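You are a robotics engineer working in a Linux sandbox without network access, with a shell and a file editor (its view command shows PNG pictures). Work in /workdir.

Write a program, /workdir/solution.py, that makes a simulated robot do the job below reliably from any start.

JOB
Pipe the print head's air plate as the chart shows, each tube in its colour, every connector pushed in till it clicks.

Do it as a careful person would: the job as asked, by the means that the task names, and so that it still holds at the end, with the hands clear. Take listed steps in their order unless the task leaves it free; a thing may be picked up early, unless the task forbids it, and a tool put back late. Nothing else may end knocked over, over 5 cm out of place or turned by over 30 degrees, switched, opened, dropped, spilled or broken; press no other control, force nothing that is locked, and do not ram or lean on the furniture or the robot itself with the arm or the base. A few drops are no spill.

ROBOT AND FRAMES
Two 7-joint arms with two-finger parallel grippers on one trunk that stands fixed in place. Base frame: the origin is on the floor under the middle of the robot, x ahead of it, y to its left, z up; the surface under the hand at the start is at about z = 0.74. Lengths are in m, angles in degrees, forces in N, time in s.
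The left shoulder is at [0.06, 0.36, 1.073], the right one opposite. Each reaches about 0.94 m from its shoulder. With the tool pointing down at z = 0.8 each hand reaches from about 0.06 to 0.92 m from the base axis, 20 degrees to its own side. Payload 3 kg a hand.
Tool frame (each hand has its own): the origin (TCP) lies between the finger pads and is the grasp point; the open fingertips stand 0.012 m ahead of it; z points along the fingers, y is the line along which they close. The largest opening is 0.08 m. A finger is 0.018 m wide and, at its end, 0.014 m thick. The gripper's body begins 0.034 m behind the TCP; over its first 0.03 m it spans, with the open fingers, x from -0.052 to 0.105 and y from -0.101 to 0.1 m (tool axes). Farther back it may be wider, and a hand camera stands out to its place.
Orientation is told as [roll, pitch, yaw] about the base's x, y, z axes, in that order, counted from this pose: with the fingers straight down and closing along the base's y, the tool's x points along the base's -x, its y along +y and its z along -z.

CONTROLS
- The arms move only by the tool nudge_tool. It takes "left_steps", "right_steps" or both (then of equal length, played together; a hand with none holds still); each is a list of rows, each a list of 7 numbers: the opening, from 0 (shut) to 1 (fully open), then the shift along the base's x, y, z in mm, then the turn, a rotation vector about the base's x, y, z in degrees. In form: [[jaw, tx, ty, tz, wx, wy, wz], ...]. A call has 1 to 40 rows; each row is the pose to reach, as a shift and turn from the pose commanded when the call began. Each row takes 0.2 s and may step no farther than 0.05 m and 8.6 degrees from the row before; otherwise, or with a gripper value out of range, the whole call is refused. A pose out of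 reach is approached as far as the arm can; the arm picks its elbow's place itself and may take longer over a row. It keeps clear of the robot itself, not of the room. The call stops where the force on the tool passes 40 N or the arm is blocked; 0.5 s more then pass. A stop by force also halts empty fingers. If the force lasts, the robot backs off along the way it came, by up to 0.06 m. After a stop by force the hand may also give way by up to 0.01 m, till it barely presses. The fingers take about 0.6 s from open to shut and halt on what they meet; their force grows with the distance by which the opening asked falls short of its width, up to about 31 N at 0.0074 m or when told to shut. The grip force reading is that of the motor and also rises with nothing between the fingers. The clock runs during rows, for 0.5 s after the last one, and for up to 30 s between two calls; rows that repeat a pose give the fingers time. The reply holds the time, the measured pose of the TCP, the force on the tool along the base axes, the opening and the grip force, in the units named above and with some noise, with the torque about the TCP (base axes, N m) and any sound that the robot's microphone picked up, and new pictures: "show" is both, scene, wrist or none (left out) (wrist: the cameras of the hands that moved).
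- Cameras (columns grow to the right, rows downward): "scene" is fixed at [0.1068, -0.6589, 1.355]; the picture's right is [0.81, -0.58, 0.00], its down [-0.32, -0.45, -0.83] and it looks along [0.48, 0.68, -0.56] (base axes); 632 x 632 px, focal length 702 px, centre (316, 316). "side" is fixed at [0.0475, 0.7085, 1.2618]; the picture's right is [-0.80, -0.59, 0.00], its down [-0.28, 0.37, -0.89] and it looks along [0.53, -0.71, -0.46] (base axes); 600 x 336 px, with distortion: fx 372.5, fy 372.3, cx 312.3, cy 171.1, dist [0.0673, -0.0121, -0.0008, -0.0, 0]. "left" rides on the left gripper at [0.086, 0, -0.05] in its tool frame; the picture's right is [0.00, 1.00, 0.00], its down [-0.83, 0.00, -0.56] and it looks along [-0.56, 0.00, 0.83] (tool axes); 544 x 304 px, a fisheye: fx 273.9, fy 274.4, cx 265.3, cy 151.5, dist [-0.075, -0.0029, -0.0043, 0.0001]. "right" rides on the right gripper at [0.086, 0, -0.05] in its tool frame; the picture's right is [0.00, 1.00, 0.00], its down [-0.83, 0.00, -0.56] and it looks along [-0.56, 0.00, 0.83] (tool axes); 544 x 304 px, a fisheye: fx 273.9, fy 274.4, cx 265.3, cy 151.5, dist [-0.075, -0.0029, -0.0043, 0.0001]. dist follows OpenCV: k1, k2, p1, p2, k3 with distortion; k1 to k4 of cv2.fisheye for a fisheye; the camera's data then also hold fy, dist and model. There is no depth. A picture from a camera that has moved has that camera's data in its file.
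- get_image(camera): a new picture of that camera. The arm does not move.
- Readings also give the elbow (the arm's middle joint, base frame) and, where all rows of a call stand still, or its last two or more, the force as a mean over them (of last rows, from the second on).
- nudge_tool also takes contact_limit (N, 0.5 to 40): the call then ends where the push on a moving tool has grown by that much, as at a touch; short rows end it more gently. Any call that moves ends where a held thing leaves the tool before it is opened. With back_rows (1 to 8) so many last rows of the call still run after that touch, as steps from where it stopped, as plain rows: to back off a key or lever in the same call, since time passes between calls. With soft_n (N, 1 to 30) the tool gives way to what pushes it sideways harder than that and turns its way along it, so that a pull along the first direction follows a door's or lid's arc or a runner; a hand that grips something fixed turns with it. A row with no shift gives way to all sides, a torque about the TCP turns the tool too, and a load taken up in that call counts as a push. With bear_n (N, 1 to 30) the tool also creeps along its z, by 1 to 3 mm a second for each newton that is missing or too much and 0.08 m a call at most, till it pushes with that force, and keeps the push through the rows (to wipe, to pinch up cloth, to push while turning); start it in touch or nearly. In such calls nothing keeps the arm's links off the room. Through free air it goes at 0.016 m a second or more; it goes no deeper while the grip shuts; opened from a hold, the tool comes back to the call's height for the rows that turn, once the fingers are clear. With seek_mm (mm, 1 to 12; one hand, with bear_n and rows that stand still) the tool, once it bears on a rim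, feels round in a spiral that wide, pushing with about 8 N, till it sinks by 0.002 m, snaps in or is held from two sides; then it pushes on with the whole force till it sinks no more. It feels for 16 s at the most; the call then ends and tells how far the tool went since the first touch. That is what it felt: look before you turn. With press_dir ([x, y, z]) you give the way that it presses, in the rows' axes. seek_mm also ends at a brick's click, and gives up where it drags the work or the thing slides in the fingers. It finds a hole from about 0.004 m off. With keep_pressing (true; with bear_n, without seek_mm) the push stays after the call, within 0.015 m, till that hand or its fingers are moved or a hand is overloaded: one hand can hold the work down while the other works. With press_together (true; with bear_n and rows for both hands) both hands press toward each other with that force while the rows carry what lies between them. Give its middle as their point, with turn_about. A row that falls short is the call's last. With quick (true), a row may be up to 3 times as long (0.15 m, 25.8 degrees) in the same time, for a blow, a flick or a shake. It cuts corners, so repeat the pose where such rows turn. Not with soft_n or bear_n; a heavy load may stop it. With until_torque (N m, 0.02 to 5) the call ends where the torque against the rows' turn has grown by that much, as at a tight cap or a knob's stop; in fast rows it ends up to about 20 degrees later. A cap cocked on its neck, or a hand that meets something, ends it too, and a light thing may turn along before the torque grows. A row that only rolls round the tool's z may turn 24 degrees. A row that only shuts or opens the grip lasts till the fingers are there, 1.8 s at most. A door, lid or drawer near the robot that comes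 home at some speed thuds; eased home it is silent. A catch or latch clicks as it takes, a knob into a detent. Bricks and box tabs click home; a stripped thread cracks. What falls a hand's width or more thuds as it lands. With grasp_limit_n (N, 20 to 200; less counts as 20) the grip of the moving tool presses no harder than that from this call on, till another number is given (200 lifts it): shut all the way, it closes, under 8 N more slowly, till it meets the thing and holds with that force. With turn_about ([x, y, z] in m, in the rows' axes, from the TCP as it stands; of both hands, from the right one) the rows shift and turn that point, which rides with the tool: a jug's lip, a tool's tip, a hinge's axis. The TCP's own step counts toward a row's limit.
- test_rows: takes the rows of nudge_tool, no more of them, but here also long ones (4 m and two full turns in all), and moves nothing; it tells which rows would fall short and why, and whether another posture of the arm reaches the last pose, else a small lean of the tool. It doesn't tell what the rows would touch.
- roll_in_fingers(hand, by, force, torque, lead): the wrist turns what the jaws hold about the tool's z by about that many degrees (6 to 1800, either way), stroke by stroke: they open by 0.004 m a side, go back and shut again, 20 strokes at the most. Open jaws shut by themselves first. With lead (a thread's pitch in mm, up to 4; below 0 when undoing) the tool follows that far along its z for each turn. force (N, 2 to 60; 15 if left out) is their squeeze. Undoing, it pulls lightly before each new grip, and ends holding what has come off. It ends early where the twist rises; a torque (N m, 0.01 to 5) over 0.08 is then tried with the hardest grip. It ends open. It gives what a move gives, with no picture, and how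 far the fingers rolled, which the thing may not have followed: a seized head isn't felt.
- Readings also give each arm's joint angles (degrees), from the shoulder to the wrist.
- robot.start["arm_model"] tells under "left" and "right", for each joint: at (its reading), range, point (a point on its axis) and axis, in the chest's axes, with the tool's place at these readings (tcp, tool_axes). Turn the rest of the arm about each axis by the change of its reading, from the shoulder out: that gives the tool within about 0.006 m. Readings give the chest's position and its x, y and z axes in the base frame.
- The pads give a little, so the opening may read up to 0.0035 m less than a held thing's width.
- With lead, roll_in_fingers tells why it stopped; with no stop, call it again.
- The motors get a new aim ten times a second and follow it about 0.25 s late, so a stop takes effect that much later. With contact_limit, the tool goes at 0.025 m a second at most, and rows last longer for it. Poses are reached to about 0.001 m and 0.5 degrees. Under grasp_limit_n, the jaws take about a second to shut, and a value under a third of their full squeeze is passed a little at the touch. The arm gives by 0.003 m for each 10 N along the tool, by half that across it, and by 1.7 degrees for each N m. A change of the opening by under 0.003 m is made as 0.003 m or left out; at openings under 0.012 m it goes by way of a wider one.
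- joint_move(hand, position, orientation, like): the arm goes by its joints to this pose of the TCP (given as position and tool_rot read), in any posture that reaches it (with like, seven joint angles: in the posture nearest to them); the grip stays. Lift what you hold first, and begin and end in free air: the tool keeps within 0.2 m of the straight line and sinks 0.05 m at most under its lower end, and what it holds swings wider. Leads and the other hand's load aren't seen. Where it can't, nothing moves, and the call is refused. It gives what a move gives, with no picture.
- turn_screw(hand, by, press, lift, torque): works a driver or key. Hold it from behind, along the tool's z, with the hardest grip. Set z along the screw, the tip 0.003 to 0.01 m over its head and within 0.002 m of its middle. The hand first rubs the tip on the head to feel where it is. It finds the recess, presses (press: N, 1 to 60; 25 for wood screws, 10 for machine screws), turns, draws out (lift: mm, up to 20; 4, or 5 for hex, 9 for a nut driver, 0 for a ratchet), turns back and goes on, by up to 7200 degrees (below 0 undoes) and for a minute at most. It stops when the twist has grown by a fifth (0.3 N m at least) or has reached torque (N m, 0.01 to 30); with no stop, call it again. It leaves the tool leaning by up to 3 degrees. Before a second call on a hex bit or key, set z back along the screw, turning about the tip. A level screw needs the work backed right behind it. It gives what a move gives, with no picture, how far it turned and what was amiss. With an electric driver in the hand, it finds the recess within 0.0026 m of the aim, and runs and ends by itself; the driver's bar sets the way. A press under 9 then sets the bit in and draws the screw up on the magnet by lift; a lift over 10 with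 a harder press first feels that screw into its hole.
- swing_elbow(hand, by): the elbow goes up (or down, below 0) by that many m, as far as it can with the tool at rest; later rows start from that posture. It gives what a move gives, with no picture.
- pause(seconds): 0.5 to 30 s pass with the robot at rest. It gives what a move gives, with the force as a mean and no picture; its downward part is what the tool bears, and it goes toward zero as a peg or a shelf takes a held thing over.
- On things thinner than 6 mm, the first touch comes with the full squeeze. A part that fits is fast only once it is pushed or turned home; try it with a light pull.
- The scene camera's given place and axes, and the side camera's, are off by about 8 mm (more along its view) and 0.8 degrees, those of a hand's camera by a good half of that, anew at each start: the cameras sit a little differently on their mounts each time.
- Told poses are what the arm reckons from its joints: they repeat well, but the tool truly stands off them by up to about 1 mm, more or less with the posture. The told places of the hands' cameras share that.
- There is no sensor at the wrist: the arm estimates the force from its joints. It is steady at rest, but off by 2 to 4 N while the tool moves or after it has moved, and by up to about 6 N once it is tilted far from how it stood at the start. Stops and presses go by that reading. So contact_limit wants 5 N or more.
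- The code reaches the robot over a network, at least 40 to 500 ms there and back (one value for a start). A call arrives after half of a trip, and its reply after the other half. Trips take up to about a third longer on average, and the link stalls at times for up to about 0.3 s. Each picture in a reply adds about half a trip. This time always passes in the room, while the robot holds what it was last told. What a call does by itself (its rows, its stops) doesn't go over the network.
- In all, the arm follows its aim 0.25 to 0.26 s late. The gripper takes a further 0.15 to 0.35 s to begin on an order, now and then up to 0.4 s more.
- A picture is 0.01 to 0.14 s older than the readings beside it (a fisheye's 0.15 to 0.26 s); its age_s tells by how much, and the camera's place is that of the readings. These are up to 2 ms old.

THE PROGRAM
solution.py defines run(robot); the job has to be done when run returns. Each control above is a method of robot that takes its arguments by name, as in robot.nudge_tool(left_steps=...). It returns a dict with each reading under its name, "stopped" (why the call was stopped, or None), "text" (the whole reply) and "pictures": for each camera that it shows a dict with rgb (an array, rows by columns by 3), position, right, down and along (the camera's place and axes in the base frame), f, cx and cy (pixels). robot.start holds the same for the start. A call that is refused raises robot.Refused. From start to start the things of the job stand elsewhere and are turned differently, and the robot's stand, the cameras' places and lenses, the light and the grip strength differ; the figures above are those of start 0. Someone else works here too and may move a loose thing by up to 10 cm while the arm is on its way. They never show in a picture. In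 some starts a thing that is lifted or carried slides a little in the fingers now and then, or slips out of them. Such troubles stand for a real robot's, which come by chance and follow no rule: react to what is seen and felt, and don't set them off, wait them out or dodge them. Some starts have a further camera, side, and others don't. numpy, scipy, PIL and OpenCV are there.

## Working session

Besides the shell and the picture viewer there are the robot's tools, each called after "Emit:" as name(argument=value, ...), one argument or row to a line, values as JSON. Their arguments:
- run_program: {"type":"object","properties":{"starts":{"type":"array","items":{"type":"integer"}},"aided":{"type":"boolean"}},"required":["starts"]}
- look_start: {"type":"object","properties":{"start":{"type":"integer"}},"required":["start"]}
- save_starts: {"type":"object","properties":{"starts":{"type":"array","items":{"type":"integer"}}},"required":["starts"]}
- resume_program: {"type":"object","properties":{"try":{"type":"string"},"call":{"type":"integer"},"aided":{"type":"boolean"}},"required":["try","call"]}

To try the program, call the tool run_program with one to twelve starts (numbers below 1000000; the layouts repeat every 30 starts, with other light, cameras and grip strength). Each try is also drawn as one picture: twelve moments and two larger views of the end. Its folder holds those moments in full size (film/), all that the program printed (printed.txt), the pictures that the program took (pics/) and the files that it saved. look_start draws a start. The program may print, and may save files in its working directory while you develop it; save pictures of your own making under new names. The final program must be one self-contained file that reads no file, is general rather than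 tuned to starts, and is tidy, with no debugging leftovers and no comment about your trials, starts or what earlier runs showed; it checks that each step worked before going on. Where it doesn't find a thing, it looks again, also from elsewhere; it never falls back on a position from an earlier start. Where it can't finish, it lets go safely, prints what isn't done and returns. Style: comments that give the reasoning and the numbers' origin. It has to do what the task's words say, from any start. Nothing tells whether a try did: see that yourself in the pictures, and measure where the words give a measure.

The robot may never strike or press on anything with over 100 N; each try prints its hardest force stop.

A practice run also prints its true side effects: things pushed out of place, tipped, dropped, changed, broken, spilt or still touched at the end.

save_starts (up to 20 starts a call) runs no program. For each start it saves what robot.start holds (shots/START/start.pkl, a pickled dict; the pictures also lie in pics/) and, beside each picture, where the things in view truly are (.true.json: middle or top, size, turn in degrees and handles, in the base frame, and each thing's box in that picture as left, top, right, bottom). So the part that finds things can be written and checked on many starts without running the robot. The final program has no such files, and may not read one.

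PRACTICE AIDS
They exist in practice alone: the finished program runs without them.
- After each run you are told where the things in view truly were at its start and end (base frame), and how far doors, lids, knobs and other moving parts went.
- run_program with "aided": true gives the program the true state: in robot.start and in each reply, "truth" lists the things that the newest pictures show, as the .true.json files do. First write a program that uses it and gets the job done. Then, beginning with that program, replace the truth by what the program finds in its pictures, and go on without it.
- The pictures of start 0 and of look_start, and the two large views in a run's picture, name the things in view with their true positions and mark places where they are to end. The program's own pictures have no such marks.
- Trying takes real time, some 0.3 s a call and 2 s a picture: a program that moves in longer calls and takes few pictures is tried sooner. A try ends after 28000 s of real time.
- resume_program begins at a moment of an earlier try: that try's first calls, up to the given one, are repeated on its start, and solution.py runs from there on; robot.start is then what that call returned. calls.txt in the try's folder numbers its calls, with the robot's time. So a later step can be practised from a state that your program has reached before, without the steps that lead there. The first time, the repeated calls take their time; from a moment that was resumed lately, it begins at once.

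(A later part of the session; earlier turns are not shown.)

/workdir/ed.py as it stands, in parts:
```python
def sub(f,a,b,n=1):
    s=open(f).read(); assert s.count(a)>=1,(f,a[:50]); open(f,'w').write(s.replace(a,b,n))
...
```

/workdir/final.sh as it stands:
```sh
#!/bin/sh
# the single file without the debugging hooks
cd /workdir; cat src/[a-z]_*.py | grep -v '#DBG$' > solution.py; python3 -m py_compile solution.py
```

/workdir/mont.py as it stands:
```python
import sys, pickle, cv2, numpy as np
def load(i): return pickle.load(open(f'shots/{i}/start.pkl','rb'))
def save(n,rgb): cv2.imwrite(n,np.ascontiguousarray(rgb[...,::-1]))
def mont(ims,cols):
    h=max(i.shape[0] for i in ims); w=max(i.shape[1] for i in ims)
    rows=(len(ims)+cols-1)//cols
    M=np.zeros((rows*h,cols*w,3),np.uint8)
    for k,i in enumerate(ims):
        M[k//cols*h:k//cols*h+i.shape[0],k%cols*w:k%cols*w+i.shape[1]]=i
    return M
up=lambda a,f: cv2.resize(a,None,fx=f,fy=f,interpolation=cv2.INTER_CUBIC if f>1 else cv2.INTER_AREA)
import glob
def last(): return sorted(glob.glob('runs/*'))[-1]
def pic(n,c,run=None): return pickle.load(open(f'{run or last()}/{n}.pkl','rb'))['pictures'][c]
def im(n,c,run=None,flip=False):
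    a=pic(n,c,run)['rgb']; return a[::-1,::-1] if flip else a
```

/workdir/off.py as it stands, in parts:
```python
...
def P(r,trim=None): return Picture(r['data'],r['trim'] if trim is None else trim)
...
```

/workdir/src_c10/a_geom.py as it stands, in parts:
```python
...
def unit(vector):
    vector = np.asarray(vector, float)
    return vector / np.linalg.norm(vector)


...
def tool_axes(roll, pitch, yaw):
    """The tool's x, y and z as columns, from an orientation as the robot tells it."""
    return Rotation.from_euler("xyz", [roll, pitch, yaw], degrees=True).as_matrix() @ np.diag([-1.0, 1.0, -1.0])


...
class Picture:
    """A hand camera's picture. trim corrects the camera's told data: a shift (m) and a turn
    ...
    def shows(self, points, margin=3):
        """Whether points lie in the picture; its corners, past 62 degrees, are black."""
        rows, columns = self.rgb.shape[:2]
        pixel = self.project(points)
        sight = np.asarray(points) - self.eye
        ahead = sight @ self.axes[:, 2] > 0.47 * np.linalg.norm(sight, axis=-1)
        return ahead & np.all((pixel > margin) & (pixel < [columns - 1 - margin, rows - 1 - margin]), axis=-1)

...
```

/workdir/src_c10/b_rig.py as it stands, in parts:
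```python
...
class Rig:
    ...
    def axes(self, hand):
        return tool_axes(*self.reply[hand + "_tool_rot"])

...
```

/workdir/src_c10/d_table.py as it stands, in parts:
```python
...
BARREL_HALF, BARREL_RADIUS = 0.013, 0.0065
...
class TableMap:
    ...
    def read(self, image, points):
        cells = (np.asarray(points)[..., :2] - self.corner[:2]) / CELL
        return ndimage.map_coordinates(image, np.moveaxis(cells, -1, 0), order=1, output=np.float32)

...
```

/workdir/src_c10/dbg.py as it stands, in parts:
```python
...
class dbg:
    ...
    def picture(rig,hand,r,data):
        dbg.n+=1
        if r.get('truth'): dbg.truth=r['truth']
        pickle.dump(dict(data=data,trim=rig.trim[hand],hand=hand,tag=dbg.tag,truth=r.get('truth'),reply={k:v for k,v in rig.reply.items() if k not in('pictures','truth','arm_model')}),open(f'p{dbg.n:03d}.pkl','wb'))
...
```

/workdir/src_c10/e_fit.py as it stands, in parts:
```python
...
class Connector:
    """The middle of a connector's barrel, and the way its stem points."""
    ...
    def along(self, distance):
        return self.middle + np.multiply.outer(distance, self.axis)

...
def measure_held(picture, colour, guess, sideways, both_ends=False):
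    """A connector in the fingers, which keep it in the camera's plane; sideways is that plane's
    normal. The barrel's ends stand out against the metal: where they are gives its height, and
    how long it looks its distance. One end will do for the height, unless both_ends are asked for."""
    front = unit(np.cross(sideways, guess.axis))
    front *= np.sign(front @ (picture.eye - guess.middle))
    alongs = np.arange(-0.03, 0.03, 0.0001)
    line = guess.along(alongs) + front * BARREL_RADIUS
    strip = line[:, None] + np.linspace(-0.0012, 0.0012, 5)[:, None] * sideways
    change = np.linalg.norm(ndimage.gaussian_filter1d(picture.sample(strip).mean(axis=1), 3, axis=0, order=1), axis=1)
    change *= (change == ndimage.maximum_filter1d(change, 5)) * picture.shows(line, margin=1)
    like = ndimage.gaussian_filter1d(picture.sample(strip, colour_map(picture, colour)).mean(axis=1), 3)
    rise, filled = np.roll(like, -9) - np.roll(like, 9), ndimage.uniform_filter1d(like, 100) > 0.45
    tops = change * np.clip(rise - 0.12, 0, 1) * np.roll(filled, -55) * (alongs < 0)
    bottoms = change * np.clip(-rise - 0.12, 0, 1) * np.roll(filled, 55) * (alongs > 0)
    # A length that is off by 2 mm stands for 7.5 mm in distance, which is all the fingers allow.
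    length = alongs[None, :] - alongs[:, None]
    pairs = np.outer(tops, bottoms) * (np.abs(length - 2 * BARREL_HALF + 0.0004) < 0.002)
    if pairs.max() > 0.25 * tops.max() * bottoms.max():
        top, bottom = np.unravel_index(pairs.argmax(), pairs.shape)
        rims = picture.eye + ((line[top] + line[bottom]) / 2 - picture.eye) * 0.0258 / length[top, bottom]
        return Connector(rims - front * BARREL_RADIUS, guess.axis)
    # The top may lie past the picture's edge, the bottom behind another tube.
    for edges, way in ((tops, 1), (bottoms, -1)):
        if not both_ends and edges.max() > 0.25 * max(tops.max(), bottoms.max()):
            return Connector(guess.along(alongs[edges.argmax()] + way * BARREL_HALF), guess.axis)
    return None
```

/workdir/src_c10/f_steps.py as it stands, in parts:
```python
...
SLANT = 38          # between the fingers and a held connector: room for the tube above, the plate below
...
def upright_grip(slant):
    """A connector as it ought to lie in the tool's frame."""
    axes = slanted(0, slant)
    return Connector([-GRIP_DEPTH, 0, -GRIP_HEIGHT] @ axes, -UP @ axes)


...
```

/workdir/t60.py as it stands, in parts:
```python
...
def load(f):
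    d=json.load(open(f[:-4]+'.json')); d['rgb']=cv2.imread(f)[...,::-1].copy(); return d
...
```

View /workdir/v/end_051_1.png

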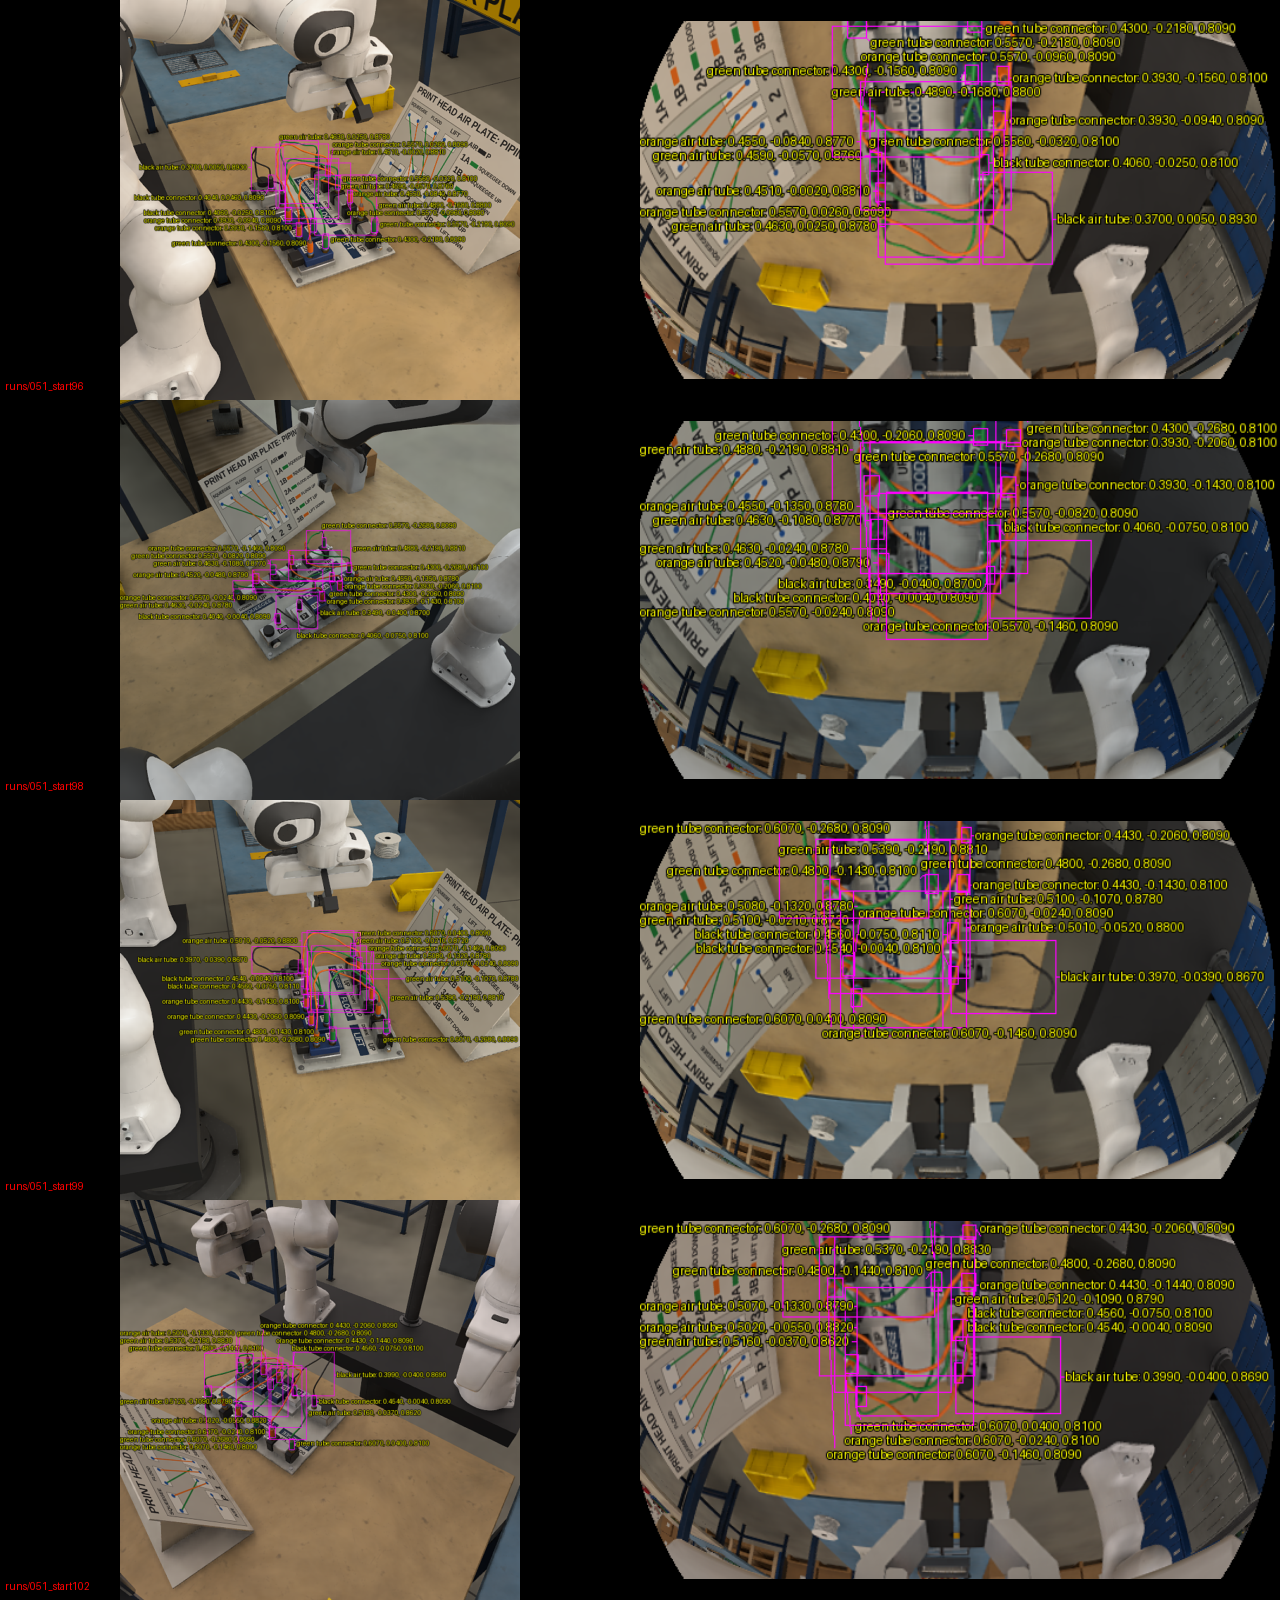

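View /workdir/v/end_051_2.png

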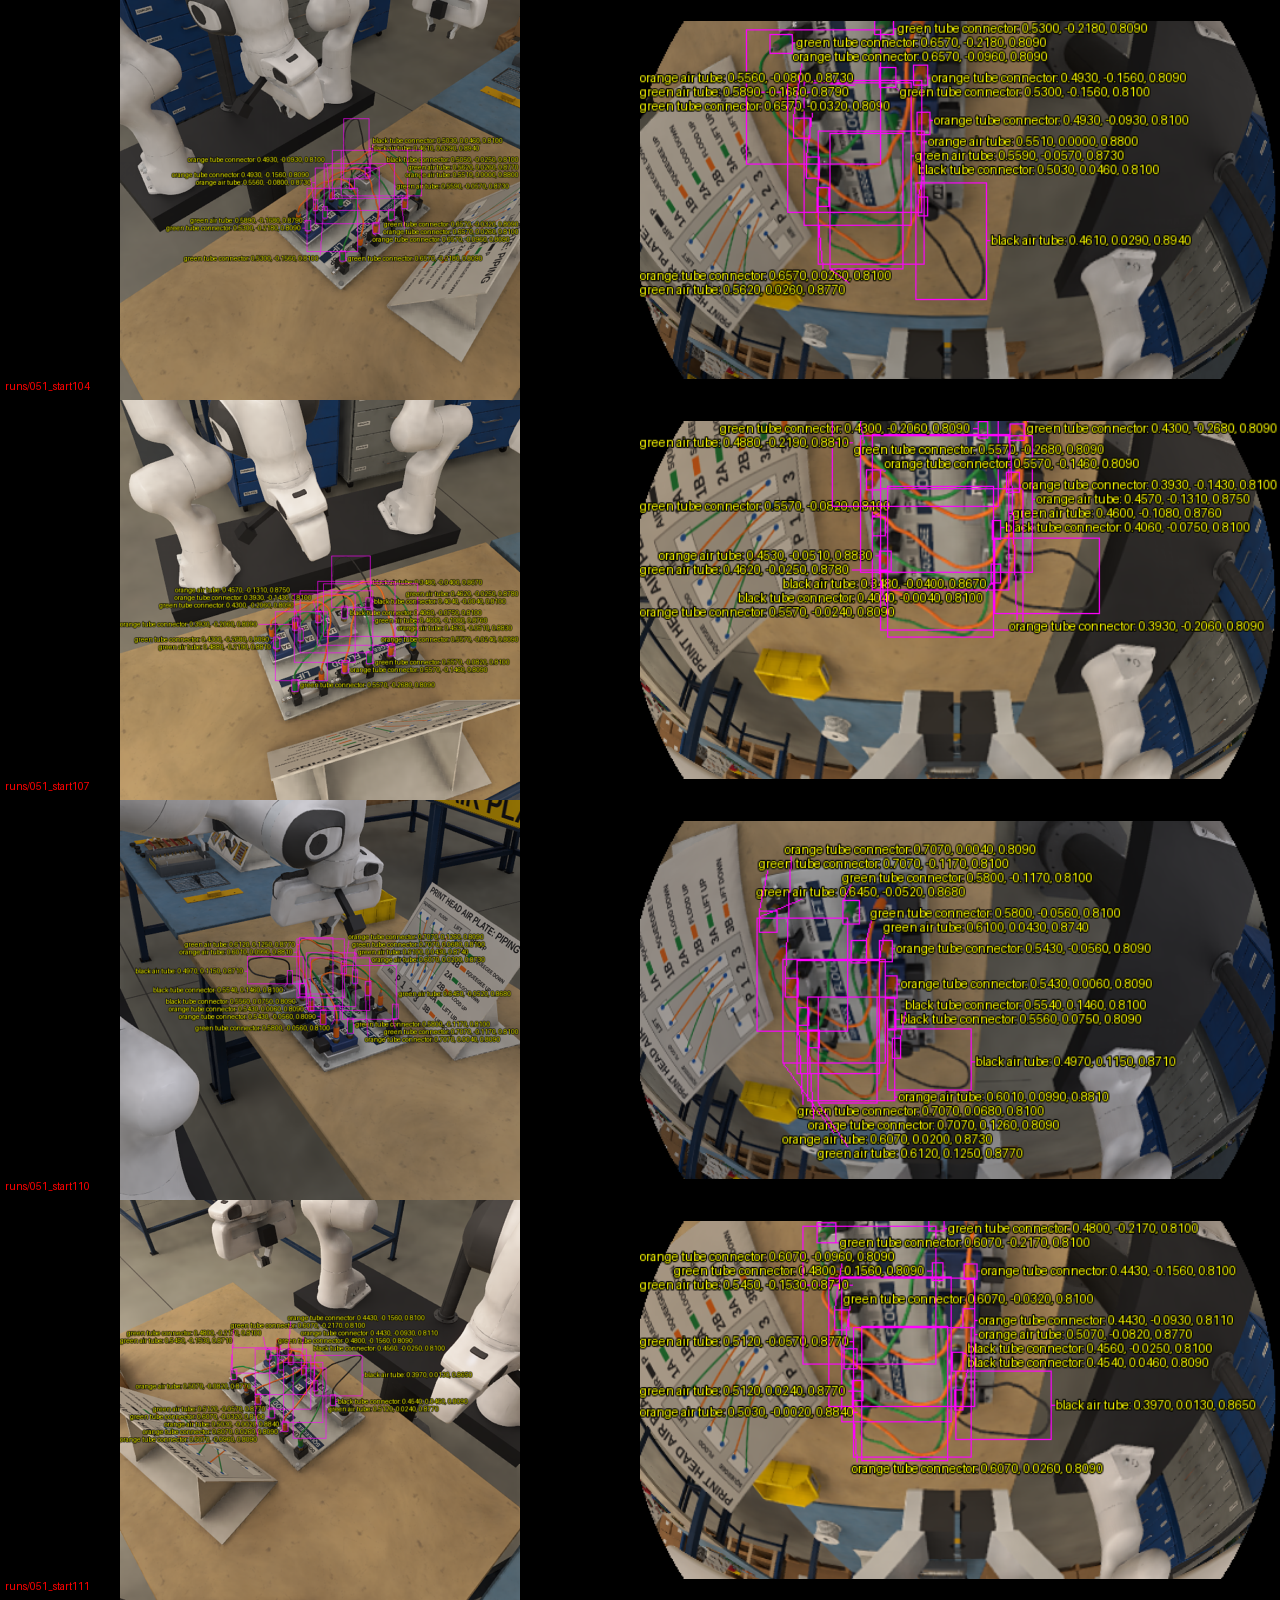

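```bash
cd /workdir && cat off.py && cat src/dbg.py && cat > t63.py <<'EOF'
from off import *
# how far above the nominal barrel's middle the picture's edge cuts the barrel's front line
rows=[]
for d in sorted(glob.glob('runs/04[36]_start*')+glob.glob('runs/050_start*')+glob.glob('runs/052_start*')):
    fs=sorted(glob.glob(d+'/p*.pkl'))
    got=None
    for f in fs[8:40]:
        r=pickle.load(open(f,'rb'))
        if r.get('tag')=='held' and r.get('hand','right')=='right': got=r;break
    if got is None: print(d,'none'); continue
    r=got
    pic=Picture(r['data'],r['trim'])
    told=np.array([r['data']['right'],r['data']['down'],r['data']['along']]).T
    print(d, list(r.keys())); break
EOF
python t63.py
```

```text
from core import *
import glob, sys
from mont import save, mont, up, last
def recs(run,tag=None,hand=None):
    out=[]
    for f in sorted(glob.glob(f'{run}/p[0-9]*.pkl')):
        r=pickle.load(open(f,'rb')); r['n']=int(f[-7:-4]); r['run']=run
        if (tag is None or r['tag'].startswith(tag)) and (hand is None or r['hand']==hand): out.append(r)
    return out
def P(r,trim=None): return Picture(r['data'],r['trim'] if trim is None else trim)
def u8(a): return np.ascontiguousarray(np.clip(a,0,255).astype(np.uint8))
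def dot(im,uv,col=(255,255,0),r=1,f=1):
    for p in np.reshape(uv,(-1,2)): cv2.circle(im,(int(round(((p[0]+.5)*f-.5)*16)),int(round(((p[1]+.5)*f-.5)*16))),int(r*16),col,-1,cv2.LINE_AA,4)
import pickle, time, os
class dbg:
    n=0; t0=time.time(); truth=[]; tag=''; out=None
    def say(*a):
        s=' '.join(str(x.round(3 if np.abs(x).max()<1.5 else 1).tolist()).replace(', ',',') if isinstance(x,np.ndarray) else str(round(float(x),4)) if isinstance(x,(float,np.floating)) else str(x) for x in a)
        if os.path.basename(os.getcwd())=='workdir': print(s)
        else: open('log.txt','a').write(s+'\n')
    def reply(rig):
        r=rig.reply; dbg.n+=1
        if 'truth' in r and r['truth']: dbg.truth=r['truth']
        h=[l for l in r['text'].splitlines() if l.startswith('heard')]
        if r['stopped'] or h: dbg.say('   call',dbg.n,r['clock'],'STOP',str(r['stopped'])[11:80],h)
        for l in r['text'].splitlines():
            if 'out of reach' in l: dbg.say('   call',dbg.n,'SHORT',l[:5],l[l.find('('):][:110])
    def goal(rig,goals):
        for h,(p,R) in goals.items():
            e=0 if p is None else np.linalg.norm(rig.place(h)-p); a=0 if R is None else np.degrees(Rotation.from_matrix(R@rig.axes(h).T).magnitude())
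            if e>0.004 or a>2: dbg.say('   call',dbg.n,'OFF',h,round(e,4),round(a,1),np.round(rig.reply[h+'_joint angles']).astype(int))
    def picture(rig,hand,r,data):
        dbg.n+=1
        if r.get('truth'): dbg.truth=r['truth']
        pickle.dump(dict(data=data,trim=rig.trim[hand],hand=hand,tag=dbg.tag,truth=r.get('truth'),reply={k:v for k,v in rig.reply.items() if k not in('pictures','truth','arm_model')}),open(f'p{dbg.n:03d}.pkl','wb'))
    def state(rig,t):
        r=rig.reply
        dbg.say(t,'call',dbg.n,'t',r['clock'],'real',int(time.time()-dbg.t0),*[f"{h[0]} {rig.place(h).round(3).tolist()} {np.round(r[h+'_tool_rot']).astype(int).tolist()} op {rig.opening(h)} q {np.round(r[h+'_joint angles']).astype(int).tolist()}".replace(', ',',') for h in('left','right')])
    def scene(rig,name):
        r=rig.robot.get_image(camera='scene'); dbg.n+=1; cv2.imwrite(f's{dbg.n:03d}_{name}.png',r['pictures']['scene']['rgb'][...,::-1])
    def near(p):
        ts=[t for t in dbg.truth if 'connector' in t['name']]
        if not ts: return ''
        t=min(ts,key=lambda t:np.linalg.norm(np.array(t['centre'])-p)); d=np.array(t['centre'])-p
        return f"true {(d*1000).round(1).tolist()} tilt {t['tilt']}" if np.linalg.norm(d)<.03 else ''
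    def held(rig,held,port=None):
        p,R=rig.place('right'),rig.axes('right')
        if not held: return dbg.say('   held none',dbg.n,dbg.near(p),'op',rig.opening('right'))
        dbg.say('   held',dbg.n,np.array([held.middle@held.axis,held.middle@np.cross([0,1,0],held.axis)])*1e3+0.,*([] if port is None else ['tip',(p+R@held.along(CONNECTOR_HALF)-port)*1000,rig.heard[7:]]),dbg.near(p+R@held.middle),'op',rig.opening('right'))

    def leans(piper,t=''):
        r=piper.rig.robot.get_image(camera='scene'); dbg.n+=1; cv2.imwrite(f's{dbg.n:03d}_lean.png',r['pictures']['scene']['rgb'][...,::-1]); o=[]
        for x in r.get('truth') or []:
            if 'air tube' in x['name'] and .8<x['top_z'] :
                b=[]
                for col,f,s in CHART:
                    if col in x['name']:
                        a,c=piper.plate.port(f),piper.plate.port(s); u=unit(a-c); d=np.array(x['centre'])-(a+c)/2; b.append((np.linalg.norm(d[:2])+(0 if s in piper.seated else 1),s,d@np.cross(UP,u)))
                _,s,y=min(b); o.append(f"{s}:{y*1000:.0f}/{(x['top_z']-.832)*1000:.0f}")
        dbg.say('  LEAN',dbg.n,t,*sorted(o))
    def restore(robot,run,seated=(),jaw=(1,1)):
        p=Piper(robot); m,yaw,p.rig.trim=pickle.load(open(f'/workdir/runs/{run}/cal.pkl','rb')); p.plate=Plate(m,yaw); p.seated={s:p.plate.port(s) for s in seated}; p.rig.jaw=dict(zip(('left','right'),jaw))
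        pickle.dump((m,yaw,p.rig.trim),open('cal.pkl','wb')); return p
runs/043_start31 ['data', 'trim', 'hand', 'tag', 'truth', 'reply']
```

```bash
cd /workdir && cat > t63.py <<'EOF'
from off import *
import re
# how far above the nominal barrel's middle the picture's edge cuts the barrel's front line
rows=[]
for d in sorted(glob.glob('runs/04[36]_start*')+glob.glob('runs/050_start*')+glob.glob('runs/052_start*')):
    fs=sorted(glob.glob(d+'/p[0-9]*.pkl'))
    got=None
    for f in fs[:60]:
        r=pickle.load(open(f,'rb'))
        if r.get('tag')=='held' and r['hand']=='right': got=r;break
    if got is None: print(d,'none'); continue
    r=got; pic=P(r); place=np.array(r['reply']['right_position']); axes=tool_axes(*r['reply']['right_tool_rot'])
    o=[]
    for tip in (-1,3):
        h=upright_grip(SLANT+tip); g=Connector(place+axes@h.middle,axes@h.axis)
        front=unit(np.cross(axes[:,1],g.axis)); front*=np.sign(front@(pic.eye-g.middle))
        al=np.arange(-0.03,0.03,0.0001); line=g.along(al)+front*BARREL_RADIUS
        o.append(round((-al[pic.shows(line,margin=1)].min()-BARREL_HALF)*1000,1))
    log=open(d+'/log.txt').read() if os.path.exists(d+'/log.txt') else ''
    rows.append((o[0],o[1],d,log.count('held none'),round(r['data']['cy'],1),round(r['data']['fy'],1),r['trim'].round(4).tolist()))
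for r in sorted(rows): print(*r)
EOF
python t63.py
```

```text
runs/052_start111 none
-1.2 -1.3 runs/050_start67 11 151.5 274.4 [0.0022, -0.0047, 0.0051, 0.003, -0.0014, 0.0054]
-0.3 -0.3 runs/043_start44 13 151.5 274.4 [-0.0017, 0.0019, 0.014, 0.0037, 0.0047, -0.0034]
0.5 0.5 runs/046_start58 2 151.5 274.4 [0.0018, -0.0008, 0.0102, -0.0066, 0.0046, -0.0033]
2.5 2.5 runs/050_start85 2 151.5 274.4 [-0.0018, -0.002, 0.0049, -0.0096, 0.0025, -0.0086]
3.0 3.0 runs/046_start46 0 151.5 274.4 [0.0001, -0.0033, 0.0025, -0.01, -0.0035, 0.0026]
3.0 3.0 runs/046_start59 0 151.5 274.4 [0.0012, -0.0012, 0.0042, -0.0045, 0.0032, -0.0043]
3.5 3.5 runs/046_start47 1 151.5 274.4 [0.0013, 0.0035, 0.0111, -0.0066, -0.0029, 0.0043]
3.7 3.7 runs/050_start76 0 151.5 274.4 [-0.0014, -0.001, 0.0021, 0.0038, 0.0039, -0.0125]
4.1 4.1 runs/050_start86 0 151.5 274.4 [0.0007, 0.0005, 0.0057, -0.0086, 0.0047, -0.0087]
4.4 4.4 runs/043_start38 1 151.5 274.4 [-0.0011, 0.0021, 0.0075, -0.0072, -0.0025, 0.0039]
4.6 4.6 runs/043_start40 0 151.5 274.4 [-0.0036, 0.0027, 0.0046, 0.0138, 0.0035, 0.007]
4.7 4.7 runs/043_start36 0 151.5 274.4 [0.002, -0.0017, 0.0006, -0.0045, -0.0072, -0.0004]
5.7 5.7 runs/050_start71 0 151.5 274.4 [-0.0017, -0.002, -0.0025, -0.0017, -0.0003, -0.0111]
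6.0 6.0 runs/046_start48 0 151.5 274.4 [-0.0056, 0.0001, 0.0006, -0.0029, 0.0098, 0.0095]
6.2 6.3 runs/043_start39 0 151.5 274.4 [-0.0004, -0.0019, -0.0046, 0.0065, -0.0009, 0.0025]
6.3 6.4 runs/046_start57 0 151.5 274.4 [-0.0003, -0.0046, -0.0065, -0.0061, 0.0037, -0.0034]
6.6 6.7 runs/043_start42 0 151.5 274.4 [0.002, -0.0052, -0.0093, -0.0002, 0.0064, 0.0024]
6.6 6.7 runs/046_start51 0 151.5 274.4 [-0.002, 0.0001, -0.0017, 0.0048, -0.0033, -0.0033]
6.8 6.9 runs/043_start35 0 151.5 274.4 [0.0004, 0.0001, -0.0019, 0.002, 0.0011, 0.003]
7.1 7.2 runs/046_start56 0 151.5 274.4 [-0.0012, -0.0028, -0.0066, 0.0004, 0.0009, 0.0005]
7.2 7.3 runs/050_start87 0 151.5 274.4 [0.0011, -0.0007, -0.0026, -0.0005, 0.0041, 0.003]
7.3 7.4 runs/050_start70 0 151.5 274.4 [-0.0024, 0.0031, 0.0027, 0.0011, -0.0005, 0.005]
7.4 7.5 runs/043_start34 0 151.5 274.4 [-0.0013, -0.0003, -0.0038, 0.0029, 0.0013, -0.0046]
8.0 8.1 runs/050_start73 1 151.5 274.4 [0.0005, 0.0021, -0.0011, 0.0023, 0.011, 0.01]
8.2 8.3 runs/043_start31 0 151.5 274.4 [-0.0024, 0.0039, 0.0024, -0.0005, -0.0008, 0.0005]
8.6 8.7 runs/043_start32 0 151.5 274.4 [0.0047, 0.0029, 0.0008, -0.0028, 0.0023, -0.0008]
9.2 9.3 runs/050_start79 0 151.5 274.4 [-0.0011, -0.0023, -0.009, -0.002, 0.0009, 0.0045]
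9.7 9.8 runs/050_start60 0 151.5 274.4 [0.0054, -0.0006, -0.0059, -0.0078, -0.0015, -0.0021]
10.5 10.6 runs/046_start50 0 151.5 274.4 [-0.0018, 0.0035, -0.0017, -0.0045, -0.0013, 0.0092]
10.5 10.7 runs/050_start75 1 151.5 274.4 [0.0012, 0.0023, -0.0047, -0.0006, 0.0039, 0.0079]
11.0 11.1 runs/046_start54 0 151.5 274.4 [-0.0015, 0.0023, -0.0046, -0.0039, 0.0044, 0.0]
11.1 11.2 runs/046_start53 0 151.5 274.4 [0.0023, 0.0015, -0.0064, -0.0014, -0.0025, -0.0085]
11.3 11.5 runs/043_start33 0 151.5 274.4 [0.0013, 0.0024, -0.0057, -0.0005, -0.0036, -0.0011]
14.6 14.8 runs/050_start82 0 151.5 274.4 [0.0005, 0.0037, -0.0098, 0.0014, -0.0027, 0.0026]
```

```bash
cd /workdir && cat ed.py && python - <<'EOF'
from ed import *
sub(E,'''    # The top may lie past the picture's edge, the bottom behind another tube.
    for edges, way in ((tops, 1), (bottoms, -1)):
''','''    # The top may lie past the picture's edge, the bottom behind another tube. A grip up to 1.5 mm
    # higher is as good; if the camera sits so that even that would not show the top, one end has to do.
    both_ends &= bool(picture.shows(guess.along(0.0015 - BARREL_HALF) + front * BARREL_RADIUS, margin=1))
    for edges, way in ((tops, 1), (bottoms, -1)):
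''')
EOF
./build.sh; diff src/e_fit.py src_c10/e_fit.py; cat lg.sh st.py
```

```text
def sub(f,a,b,n=1):
    s=open(f).read(); assert s.count(a)>=1,(f,a[:50]); open(f,'w').write(s.replace(a,b,n))
def between(f,a,b,new):
    s=open(f).read(); i=s.index(a); j=s.index(b,i) if b else len(s); open(f,'w').write(s[:i]+new+s[j:])
A='src/a_geom.py'; R='src/b_rig.py'; D='src/d_table.py'; E='src/e_fit.py'; F='src/f_steps.py'; C='src/c_plate.py'
165,167c165
<     # The top may lie past the picture's edge, the bottom behind another tube. A grip up to 1.5 mm
<     # higher is as good; if the camera sits so that even that would not show the top, one end has to do.
<     both_ends &= bool(picture.shows(guess.along(0.0015 - BARREL_HALF) + front * BARREL_RADIUS, margin=1))
---
>     # The top may lie past the picture's edge, the bottom behind another tube.
#!/bin/sh
# lg.sh run [from call] : the log, shortened
sed -e 's/ STOP row \([0-9]*\) (\(.\)[a-z]* hand): / STOP \2\1 /' -e 's/the force on the tool //' -e 's/it sank and bears again, or is held from two side/sank/' -e 's/changed by as much as was as*/contact/' -e 's/ real [0-9]*//' -e 's/ op [0-9.]* q \[[^]]*\]//g' -e 's/ true \[[^]]*\]//' -e 's/heard: //' -e 's/ tilt [0-9]* op/ op/' -e 's/ \[\]$//' -e 's/ op 0.01[12][0-9]*$//' -e 's/^  *//' -e 's/\(== [A-Z ]* call [0-9]* t [0-9.]*\).*/\1/' runs/$1/log.txt | grep -v "^pinched\|STOP l[0-9]* contact$\|^calibrated" | cut -c1-150 | tr '\n' '|' | sed 's/|==/\n==/g' | tail -n ${2:-9}; echo
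import sys,re,glob
# per insertion: port, held before, tip after seek, how it clicked
for d in sorted(glob.glob(f'runs/{sys.argv[1]}_start*')):
    out=[]; cur=None
    for l in open(d+'/log.txt'):
        m=re.match(r'\s*port (.*) \d \[',l)
        if m: cur=[''.join(w[0] if len(w)>3 else w for w in m.group(1).split())]; out.append(cur); continue
        if cur is None: continue
        if re.search(r'locate|==|LEAN',l): cur=None; continue
        m=re.search(r'held \d+ \[(.*?),(.*?)\] tip \[(.*?),(.*?),(.*?)\]',l)
        if m:
            h,dp,x,y,z=map(float,m.groups())
            if len(cur)==1: cur.append(f'({h:.0f},{dp:.1f})')
            if z<0: cur.append(f'{(x*x+y*y)**.5:.0f}/{-z:.0f}'+('!' if 'snap' in l else ''))
        m=re.search(r'STOP row (\d+).*changed',l)
        if m: cur.append('r'+m.group(1))
        if 'shoulder' in l: cur.append('SH'+('!' if 'snap' in l else 'x'))
    print(d.split('start')[1]+':','; '.join(' '.join(c) for c in out))
```

Emit:
run_program(
  starts=[104,96,107],
)

```text
start 104: the program ran to its end; ended at 1460 s after 690 calls; force stops 0; side effects: none; picture: runs/053_start104/film.png
truly, at the start (base frame, m): black air tube middle [0.408, 0.275, 0.743]; black tube connector middle [0.427, 0.172, 0.746], turned 41.0 degrees; black tube connector middle [0.464, 0.187, 0.746], turned -169.0 degrees; green air tube middle [0.667, 0.332, 0.743]; green tube connector middle [0.66, 0.228, 0.746], turned 26.0 degrees; green tube connector middle [0.7, 0.233, 0.746], turned 177.0 degrees; orange air tube middle [0.586, 0.301, 0.743]; orange tube connector middle [0.578, 0.197, 0.746], turned 34.0 degrees; orange tube connector middle [0.618, 0.202, 0.746], turned 34.0 degrees; green air tube middle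 [0.431, -0.462, 0.743]; green tube connector middle [0.43, -0.357, 0.746], turned 18.0 degrees; green tube connector middle [0.469, -0.364, 0.746], turned 159.0 degrees; orange air tube middle [0.55, -0.412, 0.743]; orange tube connector middle [0.528, -0.309, 0.746], turned 105.0 degrees; orange tube connector middle [0.568, -0.308, 0.746], turned 20.0 degrees; green air tube middle [0.522, 0.286, 0.743]
truly, at the end (base frame, m): black air tube middle [0.445, 0.029, 0.88]; black tube connector middle [0.505, -0.025, 0.81], turned -54.0 degrees; black tube connector middle [0.503, 0.046, 0.81], turned -55.0 degrees; green air tube middle [0.559, -0.056, 0.872]; green tube connector middle [0.53, -0.156, 0.809], turned -58.0 degrees; green tube connector middle [0.657, -0.032, 0.81], turned -116.0 degrees; orange air tube middle [0.549, -0.004, 0.878]; orange tube connector middle [0.657, 0.026, 0.81], turned 50.0 degrees; orange tube connector middle [0.493, -0.094, 0.809], turned 84.0 degrees; green air tube middle [0.588, -0.169, 0.88]; green tube connector middle [0.657, -0.218, 0.809], turned 84.0 degrees; green tube connector middle [0.53, -0.218, 0.809], turned 116.0 degrees; orange air tube middle [0.557, -0.079, 0.871]; orange tube connector middle [0.657, -0.096, 0.81], turned 71.0 degrees; orange tube connector middle [0.493, -0.156, 0.809], turned 98.0 degrees; green air tube middle [0.562, 0.025, 0.877]

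start 96: the program ran to its end; ended at 1559 s after 693 calls; force stops 0; side effects: none; picture: runs/053_start96/film.png
truly, at the start (base frame, m): black air tube middle [0.392, 0.297, 0.744]; black tube connector middle [0.323, 0.218, 0.746], turned -34.0 degrees; black tube connector middle [0.357, 0.2, 0.746], turned -30.0 degrees; green air tube middle [0.647, 0.28, 0.743]; green tube connector middle [0.626, 0.178, 0.746], turned 19.0 degrees; green tube connector middle [0.666, 0.178, 0.746], turned 170.0 degrees; orange air tube middle [0.552, 0.311, 0.743]; orange tube connector middle [0.499, 0.221, 0.746], turned 8.0 degrees; orange tube connector middle [0.536, 0.208, 0.746], turned 8.0 degrees; green air tube middle [0.373, -0.453, 0.745]; green tube connector middle [0.313, -0.366, 0.746], turned -157.0 degrees; green tube connector middle [0.356, -0.35, 0.746], turned -160.0 degrees; orange air tube middle [0.411, -0.452, 0.745]; orange tube connector middle [0.426, -0.347, 0.746], turned -17.0 degrees; orange tube connector middle [0.458, -0.362, 0.746], turned -18.0 degrees; green air tube middle [0.434, 0.326, 0.743]
truly, at the end (base frame, m): black air tube middle [0.368, 0.005, 0.889]; black tube connector middle [0.406, -0.025, 0.81], turned -56.0 degrees; black tube connector middle [0.404, 0.046, 0.81], turned -69.0 degrees; green air tube middle [0.461, -0.057, 0.875]; green tube connector middle [0.43, -0.156, 0.809], turned -55.0 degrees; green tube connector middle [0.557, -0.032, 0.809], turned -111.0 degrees; orange air tube middle [0.451, -0.002, 0.882]; orange tube connector middle [0.393, -0.094, 0.809], turned -96.0 degrees; orange tube connector middle [0.556, 0.026, 0.81], turned -120.0 degrees; green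 air tube middle [0.489, -0.169, 0.881]; green tube connector middle [0.557, -0.218, 0.809], turned 75.0 degrees; green tube connector middle [0.43, -0.218, 0.809], turned 118.0 degrees; orange air tube middle [0.457, -0.083, 0.876]; orange tube connector middle [0.393, -0.156, 0.81], turned -96.0 degrees; orange tube connector middle [0.557, -0.096, 0.809], turned -112.0 degrees; green air tube middle [0.46, 0.026, 0.876]

start 107: the program ran to its end; ended at 1524 s after 699 calls; force stops 0; side effects: none; picture: runs/053_start107/film.png
truly, at the start (base frame, m): black air tube middle [0.322, 0.236, 0.743]; black tube connector middle [0.309, 0.133, 0.746], turned 23.0 degrees; black tube connector middle [0.349, 0.135, 0.746], turned 174.0 degrees; green air tube middle [0.559, 0.244, 0.743]; green tube connector middle [0.569, 0.139, 0.746], turned 35.0 degrees; green tube connector middle [0.607, 0.15, 0.746], turned -174.0 degrees; orange air tube middle [0.498, 0.221, 0.743]; orange tube connector middle [0.483, 0.117, 0.746], turned 41.0 degrees; orange tube connector middle [0.523, 0.119, 0.746], turned 56.0 degrees; green air tube middle [0.365, -0.478, 0.743]; green tube connector middle [0.351, -0.374, 0.746], turned 25.0 degrees; green tube connector middle [0.391, -0.376, 0.746], turned 165.0 degrees; orange air tube middle [0.479, -0.506, 0.743]; orange tube connector middle [0.444, -0.408, 0.746], turned 112.0 degrees; orange tube connector middle [0.484, -0.402, 0.746], turned 27.0 degrees; green air tube middle [0.443, 0.269, 0.743]
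truly, at the end (base frame, m): black air tube middle [0.347, -0.039, 0.863]; black tube connector middle [0.404, -0.004, 0.809], turned 107.0 degrees; black tube connector middle [0.406, -0.075, 0.81], turned 126.0 degrees; green air tube middle [0.458, -0.113, 0.875]; green tube connector middle [0.557, -0.082, 0.811], turned 50.0 degrees; green tube connector middle [0.43, -0.206, 0.81], turned 125.0 degrees; orange air tube middle [0.452, -0.052, 0.88]; orange tube connector middle [0.393, -0.144, 0.809], turned -96.0 degrees; orange tube connector middle [0.557, -0.024, 0.809], turned -113.0 degrees; green air tube middle [0.487, -0.219, 0.881]; green tube connector middle [0.557, -0.268, 0.81], turned 86.0 degrees; green tube connector middle [0.43, -0.268, 0.809], turned 121.0 degrees; orange air tube middle [0.454, -0.131, 0.874]; orange tube connector middle [0.557, -0.146, 0.809], turned 72.0 degrees; orange tube connector middle [0.393, -0.206, 0.81], turned 117.0 degrees; green air tube middle [0.462, -0.024, 0.877]
```

```bash
cd /workdir && python st.py 053 && for s in 104 96 107; do echo "--- $s"; cat runs/053_start$s/printed.txt; grep -c "held none" runs/053_start$s/log.txt; grep -E "TROUBLE|CAUGHT|OFF|SHORT" runs/053_start$s/log.txt | cut -c1-160; grep -E "STOP" runs/053_start$s/log.txt | grep -v "changed by as much\|sank" | cut -c1-200; done; head -3 runs/051_start96/calls.txt; cat runs/051_start96/printed.txt runs/051_start107/printed.txt
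```

```text
104: AIR (7,-4.0) 1/10!; P (8,-4.0) 1/10! r7; SD (6,-4.0) 0/10!; 1A (7,-4.0) 1/8; SUP (6,-4.0) 1/6; 1B (7,-4.0) 0/11!; FD (8,-4.0) 5/7; 2A (7,-4.0) 0/10!; FUP (8,-4.0) 2/8; 2B (8,-4.0) 1/11!; LD (9,-4.0) 0/10!; 3B (7,-4.0) 1/10!; LUP (7,-4.0) 2/10!; 3A (8,-4.0) 1/11!
107: AIR (9,-1.2) 0/11!; P (6,-3.3) 1/10!; SD (7,-5.5) 1/10!; 1A (6,-3.6) 0/11!; SUP (6,-4.0) 1/10!; 1B (7,-5.1) 0/10!; FD (7,-5.5) 0/8; 2A (8,-4.4) 1/10!; FUP (8,-4.4) 1/11!; 2B (5,-6.2) 1/7; LD (6,-4.4) 1/10!; 3B (6,-6.6) 3/10!; LUP (7,-5.8) 2/10!; 3A (7,-4.0) 1/10!
96: AIR (6,-0.4) 1/6; P (8,-7.0) 1/10!; SD (8,-5.1) 1/6; 1A (9,-4.4) 1/7; SUP (6,-4.0) 1/8; 1B (10,-4.0) 1/10!; FD (9,-6.7) 1/10!; 2A (7,-4.0) 0/10!; FUP (7,-5.1) 1/10!; 2B (8,-2.5) 2/9!; LD (8,-4.0) 1/10!; 3B (9,-5.1) 0/10!; LUP (8,-5.5) 1/10!; 3A (6,-4.4) 1/10!
--- 104
0
   call 168 OFF right 0.0047 0 [-17,35,37,124,36,40,-130]
   call 225 OFF right 0.0051 0 [4,48,35,107,45,-3,-84]
   call 248 SHORT right 1
   call 312 OFF right 0.0041 0 [9,41,24,110,58,4,-94]
   call 426 OFF right 0.0044 0 [-1,39,29,113,78,8,-119]
   call 167 343.8 STOP  ['heard: snap']
   call 224 470.6 STOP  ['heard: snap']
   call 311 663.0 STOP  ['heard: snap']
   call 425 896.2 STOP  ['heard: snap']
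--- 96
0
   call 64 OFF right 0.005 0 [26,25,20,131,65,28,-131]
   call 148 OFF right 0.0049 0 [7,48,41,117,37,-16,-70]
   call 171 SHORT right 1
   call 182 OFF right 0.0055 0 [-33,32,55,142,35,29,-128]
   call 238 OFF right 0.0054 0 [-9,54,58,118,64,-23,-109]
   call 448 SHORT right 1
   call 533 SHORT left  (row 1: the arm would meet the other arm; short by 0.008 m and 0.0 degrees)
   call 533 OFF right 0.0343 0.2 [8,14,16,136,89,18,-122]
   call 533 OFF left 0.0427 0.4 [34,14,9,113,45,19,-151]
   call 669 SHORT right 1
   call 63 123.3 STOP  ['heard: snap']
   call 147 316.0 STOP  ['heard: snap']
   call 181 387.3 STOP  ['heard: snap']
   call 237 520.5 STOP  ['heard: snap']
--- 107
1
   call 67 SHORT left  (row 1: the arm would meet the other arm; short by 0.008 m and 0.0 degrees)
   call 67 OFF left 0.0082 0 [76,-16,-29,152,72,6,-180]
   call 167 SHORT right 1
   call 309 OFF right 0.0044 0 [4,30,27,123,117,8,-152]
   call 414 SHORT left  (row 2: the arm would meet the other arm; short by 0.005 m and 0.0 degrees)
   call 414 OFF right 0.0251 0.3 [-10,18,34,135,89,12,-125]
   call 414 OFF left 0.0306 0.5 [38,14,5,114,48,19,-154]
   call 461 OFF right 0.0054 0 [-9,9,22,157,89,37,-158]
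   call 538 SHORT left  (row 1: the arm would meet the other arm; short by 0.004 m and 0.0 degrees)
   call 538 OFF right 0.0335 0.2 [-16,14,34,139,83,18,-124]
   call 538 OFF left 0.0372 0.3 [34,20,13,107,35,17,-140]
   call 565 SHORT right 1
   call 675 SHORT right 1
   call 308 669.4 STOP  ['heard: snap']
   call 460 985.7 STOP  ['heard: snap']
1 3.1 s nudge_tool
2 4.6 s joint_move
3 6.6 s nudge_tool
```

```bash
cd /workdir && cat > t64.py <<'EOF'
import json,glob,sys,numpy as np
# durations of the calls after each 'over' picture (camera low over the table, looking down)
for run in sys.argv[1:]:
    L=[l.split() for l in open(run+'/calls.txt')]
    L=[l for l in L if len(l)>3]
    t=np.array([float(l[1]) for l in L]); dt=np.r_[t[0],np.diff(t)]
    gi=[i for i,l in enumerate(L) if l[3]=='get_image']
    allp=[f for f in sorted(glob.glob(run+'/pics/*.json'),key=lambda f:int(f.split('/')[-1].split('_')[0])) if not f.split('/')[-1].startswith('000') and 'true' not in f]
    print(run,len(gi),len(allp))
    for i,f in zip(gi,allp):
        d=json.load(open(f))
        if 'position' in d and abs(d['position'][2]-0.851)<0.004 and 'scene' not in f:
            print('  call',i+1,f.split('/')[-1],np.round(d['position'],3),dt[i+1:i+7].round(1))
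EOF
python t64.py runs/051_start96 runs/051_start107 runs/051_start111 runs/053_start96 runs/053_start107
```

```text
runs/051_start96 107 107
  call 30 038_left.json [0.426 0.386 0.85 ] [2.8 2.4 1.8 1.8 3.4 2.6]
  call 105 134_left.json [0.405 0.433 0.85 ] [2.8 2.6 1.9 1.8 3.4 2.1]
  call 183 221_left.json [0.565 0.411 0.849] [2.8 2.5 1.8 1.8 3.4 2.5]
  call 258 303_left.json [0.626 0.378 0.851] [2.8 2.7 2.  1.8 3.4 2. ]
  call 343 393_right.json [ 0.456 -0.355  0.851] [2.8 2.4 1.8 1.8 3.4 4.8]
  call 458 513_right.json [ 0.519 -0.343  0.851] [2.7 2.6 2.  1.8 3.4 3.9]
  call 562 621_right.json [ 0.33  -0.359  0.85 ] [2.8 2.5 1.8 1.9 3.4 3.4]
runs/051_start107 107 107
  call 30 038_left.json [0.332 0.337 0.85 ] [2.7 2.2 2.  1.7 3.4 1.5]
  call 110 139_left.json [0.447 0.372 0.851] [2.7 2.5 1.9 1.7 3.4 2.1]
  call 196 235_left.json [0.468 0.319 0.85 ] [2.7 2.5 1.9 1.8 3.4 1.7]
  call 273 318_left.json [0.511 0.334 0.85 ] [2.7 2.5 1.8 1.7 3.4 1.3]
  call 358 408_right.json [ 0.438 -0.405  0.851] [2.7 2.7 2.  1.7 3.3 4.2]
  call 462 517_right.json [ 0.559 -0.378  0.85 ] [2.7 2.9 2.  1.8 3.3 4.5]
  call 566 625_right.json [ 0.358 -0.371  0.85 ] [2.6 2.5 1.7 1.8 3.3 4.6]
runs/051_start111 113 113
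  call 31 040_left.json [0.347 0.368 0.849] [2.7 2.7 2.  1.7 3.5 1.4]
  call 106 135_left.json [0.431 0.375 0.849] [2.7 2.5 2.  1.8 3.4 1.8]
  call 189 227_left.json [0.579 0.431 0.849] [2.7 2.8 1.2 2.1 3.  1.4]
  call 271 316_left.json [0.675 0.399 0.85 ] [2.8 2.8 2.  1.8 3.3 2. ]
  call 359 409_right.json [ 0.494 -0.332  0.851] [2.6 2.9 2.  1.8 3.3 4.2]
  call 462 517_right.json [ 0.581 -0.323  0.851] [2.7 2.9 1.9 1.8 3.3 4.4]
  call 575 634_right.json [ 0.421 -0.347  0.85 ] [2.7 2.3 2.  2.  3.3 4.6]
runs/053_start96 138 138
  call 30 038_left.json [0.425 0.386 0.85 ] [2.8 2.4 1.8 1.8 3.4 2.7]
  call 113 141_left.json [0.386 0.43  0.85 ] [2.7 2.6 1.8 1.8 3.4 2. ]
  call 205 244_left.json [0.565 0.412 0.849] [2.7 2.9 1.8 1.8 3.5 2.4]
  call 289 334_left.json [0.627 0.378 0.85 ] [2.8 2.5 2.  2.  3.5 2. ]
  call 371 420_right.json [ 0.45  -0.354  0.85 ] [2.7 2.5 1.8 1.8 3.4 4.7]
  call 481 534_right.json [ 0.524 -0.342  0.851] [2.7 3.  2.1 1.9 3.5 4. ]
  call 592 648_right.json [ 0.33  -0.358  0.851] [2.7 2.6 1.9 1.8 3.4 3.4]
runs/053_start107 141 141
  call 30 038_left.json [0.332 0.337 0.85 ] [2.7 2.5 2.  1.7 3.4 1.6]
  call 118 145_left.json [0.445 0.373 0.85 ] [2.7 2.5 1.9 1.8 3.3 2.2]
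  call 198 235_left.json [0.46  0.314 0.851] [2.6 2.6 1.7 1.7 3.4 1.7]
  call 277 319_left.json [0.55  0.346 0.85 ] [2.7 2.8 2.  1.7 3.4 1.3]
  call 362 408_right.json [ 0.442 -0.406  0.851] [2.7 2.6 1.7 1.8 3.3 4.2]
  call 486 536_right.json [ 0.562 -0.377  0.851] [2.7 2.8 2.  1.7 3.4 4.8]
  call 598 651_right.json [ 0.358 -0.372  0.85 ] [2.7 2.7 1.7 1.7 3.4 4.6]
```

```bash
cd /workdir && ./final.sh && diff solution.py final_051.py; grep -nE "dbg|pickle|open\(|DBG" solution.py; awk 'length>120' solution.py | wc -l; cp solution.py final_054.py; python - <<'EOF'
for s in [95,108,113,114,118,119,4127,50216,271830,777013,900007,123465]: print(s,s%30,end='; ')
EOF
```

```text
662,664c662
<     # The top may lie past the picture's edge, the bottom behind another tube. A grip up to 1.5 mm
<     # higher is as good; if the camera sits so that even that would not show the top, one end has to do.
<     both_ends &= bool(picture.shows(guess.along(0.0015 - BARREL_HALF) + front * BARREL_RADIUS, margin=1))
---
>     # The top may lie past the picture's edge, the bottom behind another tube.
0
95 5; 108 18; 113 23; 114 24; 118 28; 119 29; 4127 17; 50216 26; 271830 0; 777013 13; 900007 7; 123465 15; 
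```

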